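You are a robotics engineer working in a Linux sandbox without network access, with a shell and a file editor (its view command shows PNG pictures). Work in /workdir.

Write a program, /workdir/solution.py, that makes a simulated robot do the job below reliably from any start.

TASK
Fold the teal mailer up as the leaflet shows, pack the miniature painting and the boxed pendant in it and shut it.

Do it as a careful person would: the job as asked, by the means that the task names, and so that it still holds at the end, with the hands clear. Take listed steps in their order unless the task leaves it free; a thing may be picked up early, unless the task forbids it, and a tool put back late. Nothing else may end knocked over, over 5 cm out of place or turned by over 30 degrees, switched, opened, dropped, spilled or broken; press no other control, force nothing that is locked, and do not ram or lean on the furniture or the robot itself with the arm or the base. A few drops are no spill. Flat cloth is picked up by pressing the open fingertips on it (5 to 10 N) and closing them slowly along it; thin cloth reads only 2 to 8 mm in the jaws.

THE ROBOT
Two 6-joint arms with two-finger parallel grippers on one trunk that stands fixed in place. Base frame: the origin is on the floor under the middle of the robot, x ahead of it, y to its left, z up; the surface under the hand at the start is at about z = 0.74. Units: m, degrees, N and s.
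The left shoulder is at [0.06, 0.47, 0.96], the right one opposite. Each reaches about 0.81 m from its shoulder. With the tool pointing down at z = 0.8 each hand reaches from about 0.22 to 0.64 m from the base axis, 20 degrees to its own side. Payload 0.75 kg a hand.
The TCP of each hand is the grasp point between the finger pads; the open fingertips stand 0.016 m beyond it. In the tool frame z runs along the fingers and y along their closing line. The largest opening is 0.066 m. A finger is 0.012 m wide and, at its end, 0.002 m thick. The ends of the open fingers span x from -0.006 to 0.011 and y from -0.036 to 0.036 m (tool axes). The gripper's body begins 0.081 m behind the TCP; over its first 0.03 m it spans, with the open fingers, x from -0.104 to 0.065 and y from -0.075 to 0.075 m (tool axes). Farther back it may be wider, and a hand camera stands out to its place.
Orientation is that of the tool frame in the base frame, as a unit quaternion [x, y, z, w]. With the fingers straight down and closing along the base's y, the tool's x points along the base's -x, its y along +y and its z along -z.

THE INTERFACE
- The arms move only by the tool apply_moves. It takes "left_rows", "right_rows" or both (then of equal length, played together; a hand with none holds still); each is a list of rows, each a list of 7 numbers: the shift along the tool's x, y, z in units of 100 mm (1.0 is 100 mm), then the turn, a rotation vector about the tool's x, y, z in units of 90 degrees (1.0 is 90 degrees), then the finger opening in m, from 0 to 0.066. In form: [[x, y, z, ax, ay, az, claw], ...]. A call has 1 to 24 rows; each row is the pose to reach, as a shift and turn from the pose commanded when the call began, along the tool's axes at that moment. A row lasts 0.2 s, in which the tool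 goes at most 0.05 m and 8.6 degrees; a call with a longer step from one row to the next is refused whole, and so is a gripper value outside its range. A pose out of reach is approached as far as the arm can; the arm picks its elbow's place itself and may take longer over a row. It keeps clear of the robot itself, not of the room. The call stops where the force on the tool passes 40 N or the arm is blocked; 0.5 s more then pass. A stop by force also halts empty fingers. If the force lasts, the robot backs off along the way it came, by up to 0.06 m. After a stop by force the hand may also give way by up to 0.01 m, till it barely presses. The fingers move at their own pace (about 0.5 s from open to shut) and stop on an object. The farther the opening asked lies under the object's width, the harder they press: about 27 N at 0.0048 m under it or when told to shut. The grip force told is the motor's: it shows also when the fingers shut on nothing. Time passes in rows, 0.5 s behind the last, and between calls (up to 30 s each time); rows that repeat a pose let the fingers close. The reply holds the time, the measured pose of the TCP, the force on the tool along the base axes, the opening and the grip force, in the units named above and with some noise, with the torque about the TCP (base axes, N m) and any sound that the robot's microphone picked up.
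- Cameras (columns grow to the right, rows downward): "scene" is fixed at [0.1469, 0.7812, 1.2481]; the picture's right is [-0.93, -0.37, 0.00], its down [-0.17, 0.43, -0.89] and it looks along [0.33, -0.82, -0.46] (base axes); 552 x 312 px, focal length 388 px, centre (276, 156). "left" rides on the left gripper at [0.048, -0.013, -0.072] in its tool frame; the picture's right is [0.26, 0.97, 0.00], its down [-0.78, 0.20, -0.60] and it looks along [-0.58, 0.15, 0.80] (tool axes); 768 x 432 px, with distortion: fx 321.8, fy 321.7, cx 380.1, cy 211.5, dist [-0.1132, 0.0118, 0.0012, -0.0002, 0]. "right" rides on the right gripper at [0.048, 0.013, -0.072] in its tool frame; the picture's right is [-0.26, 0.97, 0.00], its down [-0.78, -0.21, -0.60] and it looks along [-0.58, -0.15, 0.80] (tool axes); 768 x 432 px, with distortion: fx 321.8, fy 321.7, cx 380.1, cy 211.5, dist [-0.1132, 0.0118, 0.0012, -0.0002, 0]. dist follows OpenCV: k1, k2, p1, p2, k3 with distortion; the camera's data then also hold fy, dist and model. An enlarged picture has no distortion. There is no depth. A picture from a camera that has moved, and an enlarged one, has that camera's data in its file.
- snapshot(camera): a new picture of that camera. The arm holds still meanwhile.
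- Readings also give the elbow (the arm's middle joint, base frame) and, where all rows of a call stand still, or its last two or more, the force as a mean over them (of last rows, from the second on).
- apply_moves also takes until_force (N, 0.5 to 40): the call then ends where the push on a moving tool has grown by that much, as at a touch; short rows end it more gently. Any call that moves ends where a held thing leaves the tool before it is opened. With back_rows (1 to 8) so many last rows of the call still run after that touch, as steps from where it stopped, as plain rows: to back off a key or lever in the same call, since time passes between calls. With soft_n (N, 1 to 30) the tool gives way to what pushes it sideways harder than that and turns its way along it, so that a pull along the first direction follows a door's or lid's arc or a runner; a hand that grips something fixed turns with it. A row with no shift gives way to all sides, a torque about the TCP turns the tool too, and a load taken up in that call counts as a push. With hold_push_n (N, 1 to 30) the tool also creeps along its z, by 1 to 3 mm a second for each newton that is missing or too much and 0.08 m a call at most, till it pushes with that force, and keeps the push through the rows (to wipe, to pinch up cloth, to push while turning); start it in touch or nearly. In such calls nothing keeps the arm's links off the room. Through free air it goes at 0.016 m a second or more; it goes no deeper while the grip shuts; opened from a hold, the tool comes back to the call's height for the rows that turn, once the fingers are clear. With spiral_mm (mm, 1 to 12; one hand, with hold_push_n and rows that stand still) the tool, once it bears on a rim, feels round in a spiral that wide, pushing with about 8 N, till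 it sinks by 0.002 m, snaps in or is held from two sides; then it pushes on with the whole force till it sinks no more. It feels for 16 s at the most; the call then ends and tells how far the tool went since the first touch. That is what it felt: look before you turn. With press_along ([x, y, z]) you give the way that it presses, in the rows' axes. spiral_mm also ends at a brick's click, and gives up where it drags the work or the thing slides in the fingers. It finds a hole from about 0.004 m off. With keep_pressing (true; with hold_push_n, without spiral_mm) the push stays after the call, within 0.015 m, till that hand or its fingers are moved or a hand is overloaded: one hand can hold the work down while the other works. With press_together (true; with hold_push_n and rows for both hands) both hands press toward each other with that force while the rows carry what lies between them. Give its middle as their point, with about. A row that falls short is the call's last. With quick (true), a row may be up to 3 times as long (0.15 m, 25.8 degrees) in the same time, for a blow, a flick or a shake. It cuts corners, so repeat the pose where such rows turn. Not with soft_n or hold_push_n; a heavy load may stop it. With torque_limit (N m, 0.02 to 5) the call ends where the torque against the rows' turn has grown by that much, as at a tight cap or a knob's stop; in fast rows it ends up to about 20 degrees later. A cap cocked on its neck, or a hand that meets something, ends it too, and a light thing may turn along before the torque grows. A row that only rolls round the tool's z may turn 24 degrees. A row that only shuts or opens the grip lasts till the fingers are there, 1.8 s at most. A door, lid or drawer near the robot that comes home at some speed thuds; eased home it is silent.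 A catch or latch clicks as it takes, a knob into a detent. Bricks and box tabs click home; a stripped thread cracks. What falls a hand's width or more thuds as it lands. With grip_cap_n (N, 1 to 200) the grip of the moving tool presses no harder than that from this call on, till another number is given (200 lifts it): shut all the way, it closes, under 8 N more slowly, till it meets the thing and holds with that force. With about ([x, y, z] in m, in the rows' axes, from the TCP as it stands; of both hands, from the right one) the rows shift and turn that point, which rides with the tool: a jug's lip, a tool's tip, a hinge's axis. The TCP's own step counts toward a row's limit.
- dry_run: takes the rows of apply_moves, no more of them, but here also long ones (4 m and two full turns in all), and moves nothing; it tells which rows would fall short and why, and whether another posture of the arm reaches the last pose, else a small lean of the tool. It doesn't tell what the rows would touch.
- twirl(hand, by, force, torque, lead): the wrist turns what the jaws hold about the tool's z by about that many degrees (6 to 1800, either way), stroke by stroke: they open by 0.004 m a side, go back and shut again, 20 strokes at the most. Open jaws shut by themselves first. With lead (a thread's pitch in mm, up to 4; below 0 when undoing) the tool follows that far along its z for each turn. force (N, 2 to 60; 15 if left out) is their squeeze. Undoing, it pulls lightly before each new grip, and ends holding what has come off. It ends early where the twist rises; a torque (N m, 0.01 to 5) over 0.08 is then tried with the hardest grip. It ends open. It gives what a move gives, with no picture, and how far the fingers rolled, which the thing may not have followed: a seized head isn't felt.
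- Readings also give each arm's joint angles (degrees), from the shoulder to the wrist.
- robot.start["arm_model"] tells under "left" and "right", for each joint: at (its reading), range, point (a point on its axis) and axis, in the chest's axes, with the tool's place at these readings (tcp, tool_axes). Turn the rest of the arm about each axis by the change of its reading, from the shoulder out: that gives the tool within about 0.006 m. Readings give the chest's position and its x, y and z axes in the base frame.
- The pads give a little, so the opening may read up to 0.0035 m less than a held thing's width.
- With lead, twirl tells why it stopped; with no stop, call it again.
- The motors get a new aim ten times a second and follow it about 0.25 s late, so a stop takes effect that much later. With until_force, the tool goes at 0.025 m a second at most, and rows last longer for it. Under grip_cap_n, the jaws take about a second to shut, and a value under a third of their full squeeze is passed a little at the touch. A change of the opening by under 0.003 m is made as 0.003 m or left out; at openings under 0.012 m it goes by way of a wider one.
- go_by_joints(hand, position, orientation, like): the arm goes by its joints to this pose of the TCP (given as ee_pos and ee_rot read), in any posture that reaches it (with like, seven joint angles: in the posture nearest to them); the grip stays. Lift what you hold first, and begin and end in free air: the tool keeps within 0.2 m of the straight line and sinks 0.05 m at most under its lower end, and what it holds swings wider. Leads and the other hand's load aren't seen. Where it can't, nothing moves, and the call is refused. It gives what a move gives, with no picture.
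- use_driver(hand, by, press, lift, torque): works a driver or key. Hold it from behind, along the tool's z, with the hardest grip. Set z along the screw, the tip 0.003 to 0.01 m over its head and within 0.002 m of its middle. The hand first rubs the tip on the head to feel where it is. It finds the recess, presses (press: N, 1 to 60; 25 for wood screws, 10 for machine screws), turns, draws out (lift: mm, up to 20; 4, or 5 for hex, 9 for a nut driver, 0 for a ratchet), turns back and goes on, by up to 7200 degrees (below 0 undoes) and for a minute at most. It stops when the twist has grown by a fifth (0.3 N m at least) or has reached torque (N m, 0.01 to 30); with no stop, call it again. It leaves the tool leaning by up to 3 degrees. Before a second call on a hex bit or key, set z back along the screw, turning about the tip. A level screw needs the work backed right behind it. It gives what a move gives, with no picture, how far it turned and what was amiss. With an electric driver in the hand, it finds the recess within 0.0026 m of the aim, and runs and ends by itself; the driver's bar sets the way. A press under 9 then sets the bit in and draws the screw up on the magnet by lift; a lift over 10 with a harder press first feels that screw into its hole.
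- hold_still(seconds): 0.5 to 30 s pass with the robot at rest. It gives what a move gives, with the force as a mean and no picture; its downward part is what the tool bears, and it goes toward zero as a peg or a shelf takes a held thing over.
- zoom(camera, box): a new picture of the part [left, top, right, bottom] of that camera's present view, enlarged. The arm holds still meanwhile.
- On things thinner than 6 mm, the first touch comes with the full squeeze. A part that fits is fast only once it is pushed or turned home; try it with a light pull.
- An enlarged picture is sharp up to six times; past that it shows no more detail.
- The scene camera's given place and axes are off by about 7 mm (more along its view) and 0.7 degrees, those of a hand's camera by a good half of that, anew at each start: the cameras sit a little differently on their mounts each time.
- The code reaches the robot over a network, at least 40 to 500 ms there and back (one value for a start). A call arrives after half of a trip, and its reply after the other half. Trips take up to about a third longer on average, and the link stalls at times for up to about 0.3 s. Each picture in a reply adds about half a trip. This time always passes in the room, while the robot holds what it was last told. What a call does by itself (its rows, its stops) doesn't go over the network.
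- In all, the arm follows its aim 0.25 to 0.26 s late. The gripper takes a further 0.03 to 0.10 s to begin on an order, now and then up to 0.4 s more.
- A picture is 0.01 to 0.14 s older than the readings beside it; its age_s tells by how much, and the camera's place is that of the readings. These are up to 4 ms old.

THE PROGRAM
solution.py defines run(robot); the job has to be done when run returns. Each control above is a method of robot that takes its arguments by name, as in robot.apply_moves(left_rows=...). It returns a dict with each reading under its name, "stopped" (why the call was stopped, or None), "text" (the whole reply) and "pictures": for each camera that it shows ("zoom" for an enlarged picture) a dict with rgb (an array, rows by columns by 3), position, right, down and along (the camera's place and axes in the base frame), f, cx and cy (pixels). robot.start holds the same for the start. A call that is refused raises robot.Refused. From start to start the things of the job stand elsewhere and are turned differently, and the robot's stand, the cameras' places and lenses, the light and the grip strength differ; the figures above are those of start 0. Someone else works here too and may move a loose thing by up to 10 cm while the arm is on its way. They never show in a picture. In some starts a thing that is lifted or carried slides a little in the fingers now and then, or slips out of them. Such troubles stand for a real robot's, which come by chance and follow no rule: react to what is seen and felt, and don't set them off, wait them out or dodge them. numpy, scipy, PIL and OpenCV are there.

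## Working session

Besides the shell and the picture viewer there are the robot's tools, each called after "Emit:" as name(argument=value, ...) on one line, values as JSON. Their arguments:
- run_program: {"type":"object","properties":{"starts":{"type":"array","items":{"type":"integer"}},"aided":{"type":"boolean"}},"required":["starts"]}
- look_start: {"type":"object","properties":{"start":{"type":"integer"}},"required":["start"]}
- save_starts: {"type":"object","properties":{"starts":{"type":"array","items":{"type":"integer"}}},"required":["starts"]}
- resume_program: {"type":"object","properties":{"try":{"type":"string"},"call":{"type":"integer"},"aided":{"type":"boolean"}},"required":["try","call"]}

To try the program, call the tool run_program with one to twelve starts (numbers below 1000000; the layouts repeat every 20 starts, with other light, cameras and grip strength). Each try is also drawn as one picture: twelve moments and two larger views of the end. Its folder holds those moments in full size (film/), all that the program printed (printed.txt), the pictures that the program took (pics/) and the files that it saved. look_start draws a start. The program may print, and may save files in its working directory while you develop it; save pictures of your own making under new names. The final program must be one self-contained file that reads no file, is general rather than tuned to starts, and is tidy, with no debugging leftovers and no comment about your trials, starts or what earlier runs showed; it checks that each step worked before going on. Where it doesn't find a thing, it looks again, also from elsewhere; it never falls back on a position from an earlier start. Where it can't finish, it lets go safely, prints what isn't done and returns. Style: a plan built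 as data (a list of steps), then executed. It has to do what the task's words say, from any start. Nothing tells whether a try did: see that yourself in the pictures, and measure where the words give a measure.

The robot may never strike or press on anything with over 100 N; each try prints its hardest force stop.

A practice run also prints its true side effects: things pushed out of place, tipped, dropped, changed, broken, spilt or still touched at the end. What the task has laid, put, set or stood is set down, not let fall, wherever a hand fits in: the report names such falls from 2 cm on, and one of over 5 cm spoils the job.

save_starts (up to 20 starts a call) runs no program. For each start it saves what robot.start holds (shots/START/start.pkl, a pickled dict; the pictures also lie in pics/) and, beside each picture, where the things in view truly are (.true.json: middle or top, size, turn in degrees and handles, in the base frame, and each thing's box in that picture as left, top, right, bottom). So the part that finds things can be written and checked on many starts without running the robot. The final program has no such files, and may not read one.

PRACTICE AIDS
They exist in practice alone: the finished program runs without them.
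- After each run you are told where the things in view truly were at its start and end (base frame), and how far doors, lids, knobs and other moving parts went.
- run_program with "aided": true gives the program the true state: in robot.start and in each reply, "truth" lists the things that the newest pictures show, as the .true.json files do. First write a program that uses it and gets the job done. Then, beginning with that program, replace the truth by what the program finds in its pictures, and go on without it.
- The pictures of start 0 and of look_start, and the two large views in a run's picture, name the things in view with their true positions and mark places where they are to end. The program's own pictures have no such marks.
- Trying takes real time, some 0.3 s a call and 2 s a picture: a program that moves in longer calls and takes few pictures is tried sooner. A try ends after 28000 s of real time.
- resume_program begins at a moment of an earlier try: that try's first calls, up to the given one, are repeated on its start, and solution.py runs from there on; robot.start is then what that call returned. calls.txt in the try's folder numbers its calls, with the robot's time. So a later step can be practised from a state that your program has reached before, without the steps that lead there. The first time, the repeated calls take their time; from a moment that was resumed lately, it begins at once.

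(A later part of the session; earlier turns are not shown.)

```bash
cd /workdir; sed -n '/step 20 done/,$p' runs/040_start6/printed.txt | grep -v "NOTE \['taken" | sed -E 's/(lbe|lfe|rbe|rfe|low|lwt|liw)=[0-9]+ ?//g' | cut -c1-170 | head -90
```

```text
== step 20 done, call 239, t 444 [363.   2.] y-92 t0 bw=88 fw=89 riw=23 row=81 rwt=6
   35 aim [82. -4. 79.] err [-0.3 -3.7 -1.4] g 12 push [-4.1  0.  -2.9] felt [ 6. -4.  4.] [363.   2.] y-92 t0 bw=88 fw=89 riw=24 row=90 rwt=8
   50 aim [80. -4. 75.] err [-0.7 -3.4 -1.6] g 18 push [-5.1 -0.  -6.1] felt [ 7. -5.  6.] [363.   2.] y-92 t0 bw=88 fw=89 riw=33 row=90 rwt=15
   70 aim [75. -4. 72.] err [-0.7 -3.7 -2.2] g 24 push [-3.1 -0.  -8.5] felt [ 4. -3.  8.] [363.   2.] y-92 t0 bw=88 fw=89 riw=35 row=90 rwt=38
   90 aim [71. -4. 66.] err [ 3.7 -3.8 -7.5] g 22 push [-0. -0. -9.] felt [ 4. -4.  7.] [363.   2.] y-92 t0 bw=88 fw=89 riw=31 row=87 rwt=85
   105 aim [68. -4. 61.] err [ 3.7 -1.2 -5.4] g 25 push [ 2.1  0.  -7.7] felt [ 3. -4.  6.] [363.   2.] y-92 t0 bw=88 fw=89 riw=33 row=86 rwt=89
   118 aim [65. -4. 55.] err [ 3.6 -0.1 -3.3] g 25 push [ 2.8 -0.  -5.3] felt [ 4. -5.  7.] [363.   2.] y-92 t0 bw=88 fw=89 riw=42 row=88 rwt=91
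   133 aim [58. -4. 42.] err [ 4.5  1.5 -2.3] g 34 push [ 2.4 -0.  -2.6] felt [ 3. -5.  4.] [363.   2.] y-91 t0 bw=88 fw=89 riw=45 row=89 rwt=98
   145 aim [55. -4. 27.] err [ 5.5  2.5 -1.5] g 37 push [ 1.6 -0.  -1.1] felt [ 5. -3.  3.] [362.  -5.] y-91 t0 bw=88 fw=89 riw=47 row=89 rwt=98
   152 aim [56. -4. 17.] err [ 5.7  4.  -0.6] g 34 push [ 0.9  0.  -0.5] felt [ 6. -3.  5.] [363.  -6.] y-91 t0 bw=88 fw=89 riw=54 row=89 rwt=98
   squeezed aim [90. -4. 11.] err [0.9 3.5 5.5] g 8 push [0. 0. 0.] felt [-7.  3. -0.] [365.  -7.] y-93 t0 bw=88 fw=89 riw=109 row=90 rwt=71
   opened aim [90. -4. 11.] err [2.3 3.1 4.9] g 40 push [0. 0. 0.] felt [-4.  2. -1.] [365.  -7.] y-93 t0 bw=88 fw=89 riw=109 row=90 rwt=70
== step 21 done, call 252, t 463 [365.  -7.] y-93 t0 bw=88 fw=89 riw=109 row=90 rwt=70
   on aim [ 83. -10.  64.] err [ 2.4 -0.4  1.7] g 0 push [0. 0. 0.] felt [ 5. -1.  8.] [365.  -7.] y-93 t0 bw=88 fw=89 riw=109 row=90 rwt=70
   14 aim [ 83. -10.  64.] err [ 1.4 -0.4  1.1] g 0 push [  0.   0. -14.] felt [ 8. -4. 22.] [365.  -6.] y-93 t0 bw=88 fw=89 riw=109 row=90 rwt=69
== step 22 done, call 257, t 470 [365.  -6.] y-92 t0 bw=88 fw=89 riw=109 row=90 rwt=70
   hold aim [-9.  0.  3.] err [ 1.6  1.4 -0.1] g 50 push [  0.   0. -24.] felt [-5. -3. 25.] [365.  -6.] y-92 t0 
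   0 aim [121.  61. 112.] err [-3.6 -5.5 -2.5] g 20 push [-0. -3.  0.] felt [-3.  8. -7.] [365.  -6.] y-93 t0 rlw=5
   15 aim [120.  41. 112.] err [-1.1 -2.4 -2.5] g 40 push [-0.8 -2.9  0. ] felt [-1.  9. -8.] [365.  -6.] y-93 t0 rlw=14
   35 aim [114.  28. 112.] err [ 0.2  0.  -2.2] g 52 push [-1.7 -2.5  0. ] felt [-0.  7. -5.] [365.  -6.] y-93 t0 rlw=26
   55 aim [104.  19. 112.] err [-0.8 -1.4 -0.9] g 61 push [-2.5 -1.7  0. ] felt [ 1.  6. -5.] [365.  -6.] y-93 t0 rlw=50
   75 aim [ 90.  13. 112.] err [-2.4 -0.7 -0. ] g 66 push [-2.9 -0.8  0. ] felt [ 4. -4.  4.] [365.  -6.] y-93 t0 rlw=78
   95 aim [ 75.  12. 112.] err [-4.6 -1.6  0.7] g 66 push [-3. -0.  0.] felt [ 6. -7.  3.] [365.  -6.] y-93 t0 rlw=104
   115 aim [ 60.  16. 112.] err [-3.2 -2.9 -0.4] g 46 push [-2.7  0.   0. ] felt [ 5. -5.  4.] [365.  -6.] y-93 t0 rlw=121
   135 aim [ 47.  25. 112.] err [-2.5 -1.5 -0.9] g 34 push [-2.1  0.   0. ] felt [ 5. -6.  4.] [365.  -6.] y-93 t0 l=-2 rlw=139
   pinched aim [ 24.  34. 112.] err [ 0.5 -0.2 -1.8] g 24 push [0. 0. 0.] felt [ 4. -6.  4.] [365.  -6.] y-93 t0 l=-2 rlw=156
   dwell aim [ 24.  34. 112.] err [-0.1  0.1 -2. ] g 24 push [0. 0. 0.] felt [ 4. -4.  3.] [365.  -6.] y-93 t0 l=-2 rlw=157
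   off aim [130.  -0. 125.] err [ 1.2  2.1 -2. ] g 66 push [0. 0. 0.] felt [-3.  6. -6.] [365.  -7.] y-93 t0 l=-2 rlw=75
== step 23 done, call 278, t 508 [365.  -7.] y-93 t0 bw=88 fw=89 riw=62 rlw=75 row=51 rwt=57
   hold aim [-9. -0.  3.] err [2.2 2.  0.6] g 51 push [  0.   0. -24.] felt [-5. -2. 24.] [365.  -7.] y-93 t0 rlw=75
   0 aim [121.  62. 112.] err [-3.1 -5.7 -0.8] g 19 push [-0. -3.  0.] felt [-2.  9. -6.] [365.  -7.] y-93 t0 llw=4 rlw=75
   15 aim [120.  42. 112.] err [-2.4 -3.8 -2. ] g 39 push [-0.8 -2.9  0. ] felt [-2. 10. -8.] [365.  -7.] y-93 t0 llw=14 rlw=75
   35 aim [114.  29. 112.] err [ 1.4 -0.9 -1. ] g 52 push [-1.7 -2.5  0. ] felt [ 1. 10. -7.] [365.  -7.] y-93 t0 llw=26 rlw=75
   55 aim [104.  20. 112.] err [-0.5 -1.6  0.4] g 62 push [-2.5 -1.7  0. ] felt [-0.  9. -6.] [365.  -7.] y-93 t0 llw=50 rlw=75
   75 aim [ 90.  14. 112.] err [-0.5 -0.5  1.3] g 66 push [-2.9 -0.8  0. ] felt [ 5. -4.  1.] [365.  -7.] y-93 t0 llw=76 rlw=75
   95 aim [ 75.  13. 112.] err [-2.2 -2.1 -0.4] g 66 push [-3.  0.  0.] felt [ 6. -6.  4.] [365.  -7.] y-93 t0 llw=102 rlw=75
   115 aim [ 60.  18. 112.] err [-3.8 -4.  -0.1] g 46 push [-2.7  0.   0. ] felt [ 5. -7.  4.] [365.  -7.] y-93 t0 llw=122 rlw=75
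   135 aim [ 47.  26. 112.] err [-1.9 -3.   0.1] g 34 push [-2.1  0.   0. ] felt [ 6. -7.  3.] [365.  -7.] y-93 t0 llw=138 l=-2 rlw=75
   pinched aim [ 24.  35. 112.] err [ 1.9 -0.2 -1.7] g 23 push [0. 0. 0.] felt [ 6. -7.  3.] [365.  -7.] y-93 t0 llw=157 rlw=75
   dwell aim [ 24.  35. 112.] err [ 0.1  0.2 -1.4] g 23 push [0. 0. 0.] felt [ 4. -5.  3.] [365.  -6.] y-93 t0 llw=157 rlw=75
   off aim [130.  -0. 125.] err [ 2.1  1.7 -0.2] g 64 push [0. 0. 0.] felt [-3.  6. -6.] [365.  -6.] y-93 t0 llw=74 l=-2 rlw=75
== step 24 done, call 302, t 564 [365.  -7.] y-93 t0 bw=88 fw=89 llw=74 riw=62 rlw=75 row=51 rwt=57
   grip aim [-311.  -16.    6.] err [-0.2  0.   0.3] g 47 push [0. 0. 0.] felt [-2. -1.  4.] [365.  -7.] y-93 t0 
   down aim [-31.   3.   9.] err [ 1.7 -0.1  2.2] g 47 push [0. 0. 0.] felt [-8. -5.  4.] [365.  -7.] y-93 t0 
[-32.9548  -1.7271  11.    ] -2.0
== step 25 done, call 318, t 595 [363.  -3.] y-94 t0 bw=88 fw=89 llw=74 riw=62 rlw=75 row=51 rwt=57
   grip aim [265.  -7.   6.] err [ 1.  1. -1.] g 51 push [0. 0. 0.] felt [ 1. -2.  6.] [363.  -3.] y-94 t0 
   down aim [31.  3.  9.] err [-3.5  1.9  6.8] g 51 push [0. 0. 0.] felt [ 7. -4.  8.] [363.  -9.] y-93 t0 
[30.6455  6.1527 12.    ] -1.0
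== step 26 done, call 332, t 615 [362. -12.] y-92 t0 bw=88 fw=89 llw=75 riw=65 rlw=75 row=40 rwt=58
   hold aim [-79. -25.  67.] err [ 2.8  0.5 -1.3] g 27 push [  0.   0. -15.] felt [-1. -2. 15.] [362. -12.] y-92 t0 llw=75 rlw=75
   grip aim [  5.  59. 182.] err [-0.5 -1.3 -2.6] g 2 push [0. 0. 0.] felt [ 5. -6.  0.] [362. -12.] y-92 t0 llw=75 rlw=75
   30 aim [  5.  37. 178.] err [-1.7 -1.8 -1. ] g 2 push [ 0.  0. -4.] felt [-6.  3.  4.] [362. -12.] y-92 t0 llw=75 l=5 rlw=75 tf=26
   60 aim [  5.  29. 170.] err [-2.7  0.2 -0.3] g 2 push [ 0.  0. -4.] felt [-0. -1.  8.] [362. -12.] y-92 t0 llw=75 l=4 rlw=75 tf=60
   87 aim [  5.  27. 160.] err [-2.8  1.1 -0.2] g 2 push [ 0.  0. -4.] felt [ 6. -3.  6.] [362. -12.] y-92 t0 llw=75 l=3 rlw=75 tf=88
   off aim [ 26.  -8. 208.] err [-1.8  1.  -3.4] g 20 push [0. 0. 0.] felt [-7.  3. -3.] [362. -12.] y-92 t0 llw=75 rlw=75 tf=49
== step 27 done, call 346, t 641 [362. -12.] y-92 t0 bw=90 fw=89 llw=75 riw=65 rlw=75 row=40 rwt=58 tf=49
```

```bash
cd /workdir; ls; ls runs | tail -8; wc dev/*.py
```

```text
dev
pics
runs
shots
solution.py
start0
state.pkl
tmp
033_start6
034_start6
035_start6
036_start6
037_start6
038_start6
039_start6
040_start6
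    46    241   3429 dev/aid.py
   230   1254   9418 dev/core.py
    21     48   1207 dev/e1.py
    18     55   1173 dev/e10.py
    20     33    892 dev/e11.py
     7     18    269 dev/e12.py
    25     58   1227 dev/e13.py
    21     49   1211 dev/e14.py
    28    119   1747 dev/e15.py
    25     63   1472 dev/e16.py
    22     63   1277 dev/e17.py
    19     45    980 dev/e18.py
    17     55   1085 dev/e19.py
    24     48   1263 dev/e2.py
    12     52    870 dev/e20.py
    21     72   1280 dev/e21.py
    31     92   1935 dev/e22.py
    36    104   2044 dev/e23.py
    35    108   2119 dev/e24.py
    23     62   1180 dev/e3.py
    19     46    988 dev/e4.py
    21     57   1199 dev/e5.py
    19     43    988 dev/e6.py
    20     47   1102 dev/e7.py
    26     66   1481 dev/e8.py
    28     71   1642 dev/e9.py
    50    240   3211 dev/geo.py
    45    164   3075 dev/h6.py
    31    129   1789 dev/lib0.py
    81    334   4656 dev/lib1.py
   109    463   6931 dev/lib2.py
     7     27    503 dev/loc.py
    77    720   5304 dev/s1.py
    87    825   6181 dev/s1b.py
   108   1073   8133 dev/s2.py
   178   2009  14831 dev/s3.py
   268   3258  23204 dev/s4.py
   166    919  14589 dev/sim.py
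    67    187   4080 dev/vis.py
  2088  13317 139965 total
```

```bash
cd /workdir; cat dev/core.py dev/aid.py
```

```text
import re

import numpy as np
from scipy.spatial.transform import Rotation as Rot

TABLE = 0.74
SIDE = {'left': -1, 'right': 1}
HAND_OF = {-1: 'left', 1: 'right'}
UPPER, FORE, WRIST, KINK = 0.30585, 0.3, 0.19973, np.radians(11.226)
TIP = np.array([0.0025, 0, 0.016])
STIFFNESS = np.array([70, 280, 350, 50, 100, 20.0])
OPEN = 0.066


class Trouble(Exception):
    """A step cannot go on as planned."""


def turn(axis, deg):
    axis = np.array(axis, float)
    return Rot.from_rotvec(axis / np.linalg.norm(axis) * np.radians(deg)).as_matrix()


def rot_z(a):
    c, s = np.cos(a), np.sin(a)
    return np.array([[c, -s, 0], [s, c, 0], [0, 0, 1.0]])


def rot_y(a):
    c, s = np.cos(a), np.sin(a)
    return np.array([[c, 0, s], [0, 1.0, 0], [-s, 0, c]])


def yawed(deg):
    return rot_z(np.radians(deg))


def heading(deg):
    return yawed(deg)[:, 0]


def cos(deg):
    return np.cos(np.radians(deg))


def sin(deg):
    return np.sin(np.radians(deg))


def shoulder(side):
    return np.array([0.06, -0.47 * side, 0.96])


def chain(side, q):
    """TCP place and axes, and a point and direction for each joint's axis."""
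    s, A = shoulder(side), rot_z(q[0])
    elbow = s + A @ rot_y(q[1] + KINK)[:, 2] * UPPER
    B = A @ rot_y(q[1] + q[2])
    wrist = elbow + B[:, 2] * FORE
    C = B @ rot_z(q[3])
    R = C @ rot_y(q[4]) @ rot_z(q[5])
    return (wrist + R[:, 2] * WRIST, R, np.array([s, s, elbow, wrist, wrist, wrist]),
            np.array([A[:, 2], A[:, 1], A[:, 1], B[:, 2], C[:, 1], R[:, 2]]))


def forward(side, q):
    return chain(side, q)[:2]


def inverse(side, p, R):
    w = p - R[:, 2] * WRIST - shoulder(side)
    c = (w @ w - UPPER ** 2 - FORE ** 2) / (2 * UPPER * FORE)
    if c > 0.995:
        raise Trouble(f'the {HAND_OF[side]} hand cannot reach {p.round(3)}')
    bend = np.arccos(c)
    q0 = np.arctan2(w[1], w[0])
    q1 = np.arctan2(np.hypot(w[0], w[1]), w[2]) - np.arctan2(FORE * np.sin(bend), UPPER + FORE * c) - KINK
    M = (rot_z(q0) @ rot_y(q1 + bend + KINK)).T @ R
    return np.array([q0, q1, bend + KINK, np.arctan2(M[1, 2], M[0, 2]),
                     np.arccos(np.clip(M[2, 2], -1, 1)), np.arctan2(M[2, 1], -M[2, 0])])


def friction_lag(q, way):
    """How far each joint trails its command, by the way (-1 to 1) it last moved."""
    load = 0.7 * np.sin(q[1] + KINK) + 0.3 * np.sin(q[1] + q[2])
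    rising = np.array([.2, np.interp(load, [.4, .65, .8, .9], [.45, .3, .12, -.25]),
                       np.interp(load, [.4, .65, .85], [.4, .5, 1]), .25, .25, .3])
    falling = np.array([-.2, np.interp(load, [.37, .62, .71, .85], [-.52, -1.05, -1.4, -2]),
                        np.interp(load, [.4, .65, .8, .9], [-.5, -.35, -.15, .15]), -.25, -.3, -.3])
    return np.radians((rising + falling) / 2 + (rising - falling) / 2 * way)


class Hand:
    """One soft arm. Goals are true fingertip poses; commands allow for joint offsets, friction and load."""

    def __init__(self, side):
        self.side, self.name = side, HAND_OF[side]
        self.offsets = np.zeros(6)
        self.way = np.zeros(6)
        self.finger = 0         # the fingertip that goals refer to: -1 or 1 along tool y, 0 for their middle
        self.squeeze = 0.0      # how far the asked opening lies under the expected one
        self.gap = OPEN

    def read(self, reply):
        R = Rot.from_quat(reply[self.name + '_ee_rot']).as_matrix()
        self.q = inverse(self.side, np.array(reply[self.name + '_ee_pos']), R)
        self.felt = np.array(reply[self.name + '_force'])
        self.opening = reply[self.name + '_finger_gap']
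        self.grip = reply[self.name + '_grasp_force']

    def restart(self, command=None):
        """Take the measured pose as the goal."""
        self.goal = self.pose()
        self.push = np.zeros(3)
        self.command = self.q + friction_lag(self.q, self.way) if command is None else command

    def pose(self):
        return forward(self.side, self.q + self.offsets)

    def lever(self, gap=None):
        return TIP + [0, self.finger * (self.gap if gap is None else gap) / 2, 0]

    def tip(self):
        p, R = self.pose()
        return p + R @ self.lever()

    def aim(self):
        p, R = self.goal
        return p + R @ self.lever()

    def jacobian(self, q):
        p, R, points, axes = chain(self.side, q)
        return np.cross(axes, p + R @ self.lever() - points)

    def missing_push(self):
        """The further force that would bring the fingertip to its goal."""
        J = self.jacobian(self.q)
        return np.linalg.solve(J.T @ (J / STIFFNESS[:, None]), self.aim() - self.tip())

    def path(self, stops, speed=0.03, spin=6, rest=0):
        """Rows (tip, axes, gap, push) through stops given alike; None keeps a value, but drops a push."""
        last, rows = (self.aim(), self.goal[1], self.gap, self.push), []
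        for stop in stops:
            p0, R0, gap0, push0 = last
            p, R, gap, push = (list(stop) + [None] * 3)[:4]
            last = p, R, gap, push = (p0 if p is None else np.array(p, float), R0 if R is None else R,
                                      gap0 if gap is None else gap, np.zeros(3) if push is None else np.array(push, float))
            rotation = Rot.from_matrix(R0.T @ R).as_rotvec()
            n = max(1, int(np.ceil(max(np.linalg.norm(p - p0) / speed, np.degrees(np.linalg.norm(rotation)) / spin,
                                       np.linalg.norm((push - push0) * [1, 1, .25]) / 1.3))))
            rows += [(p0 + (p - p0) * t, R0 @ Rot.from_rotvec(rotation * t).as_matrix(), gap0 + (gap - gap0) * t,
                      push0 + (push - push0) * t) for t in np.arange(1, n + 1) / n]
        return rows + rows[-1:] * rest

    def swing(self, p=None, R=None, gap=None):
        """Like path, through free air, turning the way that the joints allow."""
        p0 = self.aim()
        p, R, gap = p0 if p is None else p, self.goal[1] if R is None else R, self.gap if gap is None else gap
        qa, qb = inverse(self.side, *self.goal), inverse(self.side, p - R @ self.lever(gap), R)
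        n = 1 + int(max(np.degrees(np.abs(qb - qa)[[0, 3, 4, 5]]).max() / 6, np.linalg.norm(p - p0) / 0.03))
        return self.path([(p0 + (p - p0) * t, forward(self.side, qa + (qb - qa) * t)[1], self.gap + (gap - self.gap) * t)
                          for t in np.arange(1, n + 1) / n], 0.035, 7)

    def states(self, rows):
        out, way = [], self.way
        before = inverse(self.side, *self.goal) - self.offsets
        for p, R, gap, push in rows:
            goal = (p - R @ self.lever(gap), R)
            q = inverse(self.side, *goal) - self.offsets
            way, before = np.clip(way + np.degrees(q - before) / 0.15, -1, 1), q
            out.append((q + friction_lag(q, way) + self.jacobian(q) @ push / STIFFNESS, gap, way, goal, push))
        return out

    def rows(self, states):
        origin, axes = forward(self.side, self.command)
        out = []
        for command, gap, *_ in states:
            p, R = forward(self.side, command)
            out.append([*map(float, axes.T @ (p - origin) * 10),
                        *map(float, Rot.from_matrix(axes.T @ R).as_rotvec() / (np.pi / 2)),
                        float(np.clip(gap - self.squeeze, 0, OPEN))])
        return out


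class Arms:
    """Plays fingertip paths on one hand or both."""

    def __init__(self, robot):
        self.robot = robot
        self.hands = {side: Hand(side) for side in HAND_OF}
        self.take(robot.start if 'left_ee_pos' in robot.start else robot.hold_still(seconds=0.5))
        for hand in self.hands.values():
            hand.restart(hand.q)

    def take(self, reply):
        self.reply = reply
        for hand in self.hands.values():
            hand.read(reply)

    def play(self, paths, **options):
        n = max(map(len, paths.values()))
        states = {hand: hand.states(rows + rows[-1:] * (n - len(rows))) for hand, rows in paths.items()}
        i = stops = 0
        while i < n:
            reply = self.robot.apply_moves(**{hand.name + '_rows': hand.rows(s[i:i + 24]) for hand, s in states.items()},
                                           **options)
            self.take(reply)
            why = str(reply['stopped'] or '')
            i = min(n, i + (int(re.search(r'row (\d+)', why)[1]) if 'left the tool' in why else 24))
            for hand, s in states.items():
                hand.command, hand.gap, hand.way, hand.goal, hand.push = s[i - 1]
                if why:
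                    hand.command = hand.q
            if why and 'left the tool' not in why or 'out of reach' in reply['text']:
                for hand in self.hands.values():
                    if hand in states or f'({hand.name} hand)' in why:
                        hand.restart(hand.q)
                raise Trouble(why or 'a pose was out of reach')
            i -= bool(why) and i == n and stops < 3
            stops += bool(why)

    def go(self, hand, *stops, speed=0.03, spin=6, rest=0, **options):
        self.play({hand: hand.path(stops, speed, spin, rest)}, **options)

    def fly(self, *moves):
        """Each move is (hand, tip, axes, gap), through free air; what the hand trails by is then allowed for."""
        self.play({hand: hand.swing(*target) for hand, *target in moves})
        for hand, *_ in moves:
            hand.command = hand.command + 0.7 * (hand.q + friction_lag(hand.q, hand.way) - hand.command)

import pickle, os
np.set_printoptions(suppress=True, precision=4, linewidth=200)
DQ6={'left':np.radians([1.27,0.25,-0.45,-2.35,1.64,1.58]),'right':np.radians([1.89,0.75,-0.62,-4.5,-0.49,0.68])}
LOCAL=__name__=='sol'
class Box:
    m=1
    def __init__(s): s.centre=np.array([.35,0,TABLE]); s.yaw=-90; s.angle={}
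    @property
    def axes(s): return yawed(s.yaw)*[s.m,1,1]
    def at(s,*p): return s.centre+s.along(*p)/1000
    def along(s,*v): return s.axes@np.array(v if len(v)==3 else v[0],float)
    def local(s,p): return s.axes.T@(p-s.centre)*1000
    def tool(s,az,back=0,aside=0,cam=1):
        """closing line along az; body leans `back` toward az and `aside` toward az+90; small camera toward az+90*cam"""
        x=np.array([0,cam,0.]); z=np.array([0,0,-1.])
        return s.axes@yawed(az)@turn([0,1,0],back)@turn([1,0,0],-aside)@np.c_[x,np.cross(z,x)*s.m,z]
    def lean(s,az,by,cam): return s.axes@turn(heading(az+90),by)@yawed(cam)@np.diag([1,-s.m,-1.])
class Job(Arms):
    def __init__(s,robot):
        s.log=[]; s.calls=-1; s.box=Box(); s.truth={}; super().__init__(robot); s.holder=None; s.done=0
        for h in s.hands.values(): h.offsets=DQ6[h.name]; h.restart(h.q)
        if s.reply['clock']>1 and not LOCAL:
            S=pickle.load(open('/workdir/state.pkl','rb')); [s.hands[k].__dict__.update(v) for k,v in S['hands'].items()]; s.box.__dict__.update(S['box']); s.holder=s.hands.get(S['holder']); s.done=S['done']; s.calls=S['calls']-1; s.truth=S['truth']; s.take(s.reply)
        s.see()
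    def take(s,r):
        super().take(r); s.calls+=1; s.truth.update({t['name'].replace('teal mailer ',''):t for t in r.get('truth',[])})
        extra=[x for x in r['text'].split('\n') if x and not x.startswith(('left_','right_','chest','clock','stops so far')) and 'joints allow' not in x]
        if extra: print('NOTE',extra)
        s.log.append({k:v for k,v in r.items() if k!='pictures'})
    def mark(s,done):
        s.done=done; pickle.dump(dict(hands={k:h.__dict__ for k,h in s.hands.items()},box=s.box.__dict__,holder=s.holder and s.holder.side,done=done,calls=s.calls,truth=s.truth),open(f'state{done}.pkl','wb')); pickle.dump(s.log,open('log.pkl','wb')); print(f'== step {done} done, call {s.calls}, t {s.reply["clock"]:.0f}',s.angles())
    def see(s):
        m=s.truth['teal mailer']; s.box.centre=np.array([*m['centre'][:2],TABLE]); s.box.yaw=m['yaw']; s.box.angle={n:t['now'] for n,t in s.truth.items() if 'now' in t}
    def now(s,n): return s.truth[n]['now']
    def angles(s,only=None):
        T=s.truth; m=T['teal mailer']
        return f"{np.round(np.array(m['centre'][:2])*1000)} y{m.get('yaw'):.0f} t{m.get('tilt')} "+' '.join(f"{''.join(w[0] for w in n.split())}={t['now']:.0f}" for n,t in sorted(T.items()) if 'now' in t and abs(t['now'])>1.5 and (only is None or any(o in n for o in only)))
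    def rep(s,h,tag='',only=None):
        B=s.box; print('  ',tag,'aim',B.local(h.aim()).round(),'err',(B.local(h.tip())-B.local(h.aim())).round(1),'g',round(h.opening*1000),'push',(B.axes.T@h.push).round(1),'felt',(B.axes.T@h.felt).round(),s.angles(only))
    def chk(s,t,d=0):
        if LOCAL:
            s.robot.report(t)
            if d: s.robot.draw(t)
    def pic(s,cam='scene',box=None):
        s.calls+=1
        r=s.robot.zoom(camera=cam,box=box) if box else s.robot.snapshot(camera=cam); s.truth.update({t['name'].replace('teal mailer ',''):t for t in r.get('truth',[])})
```

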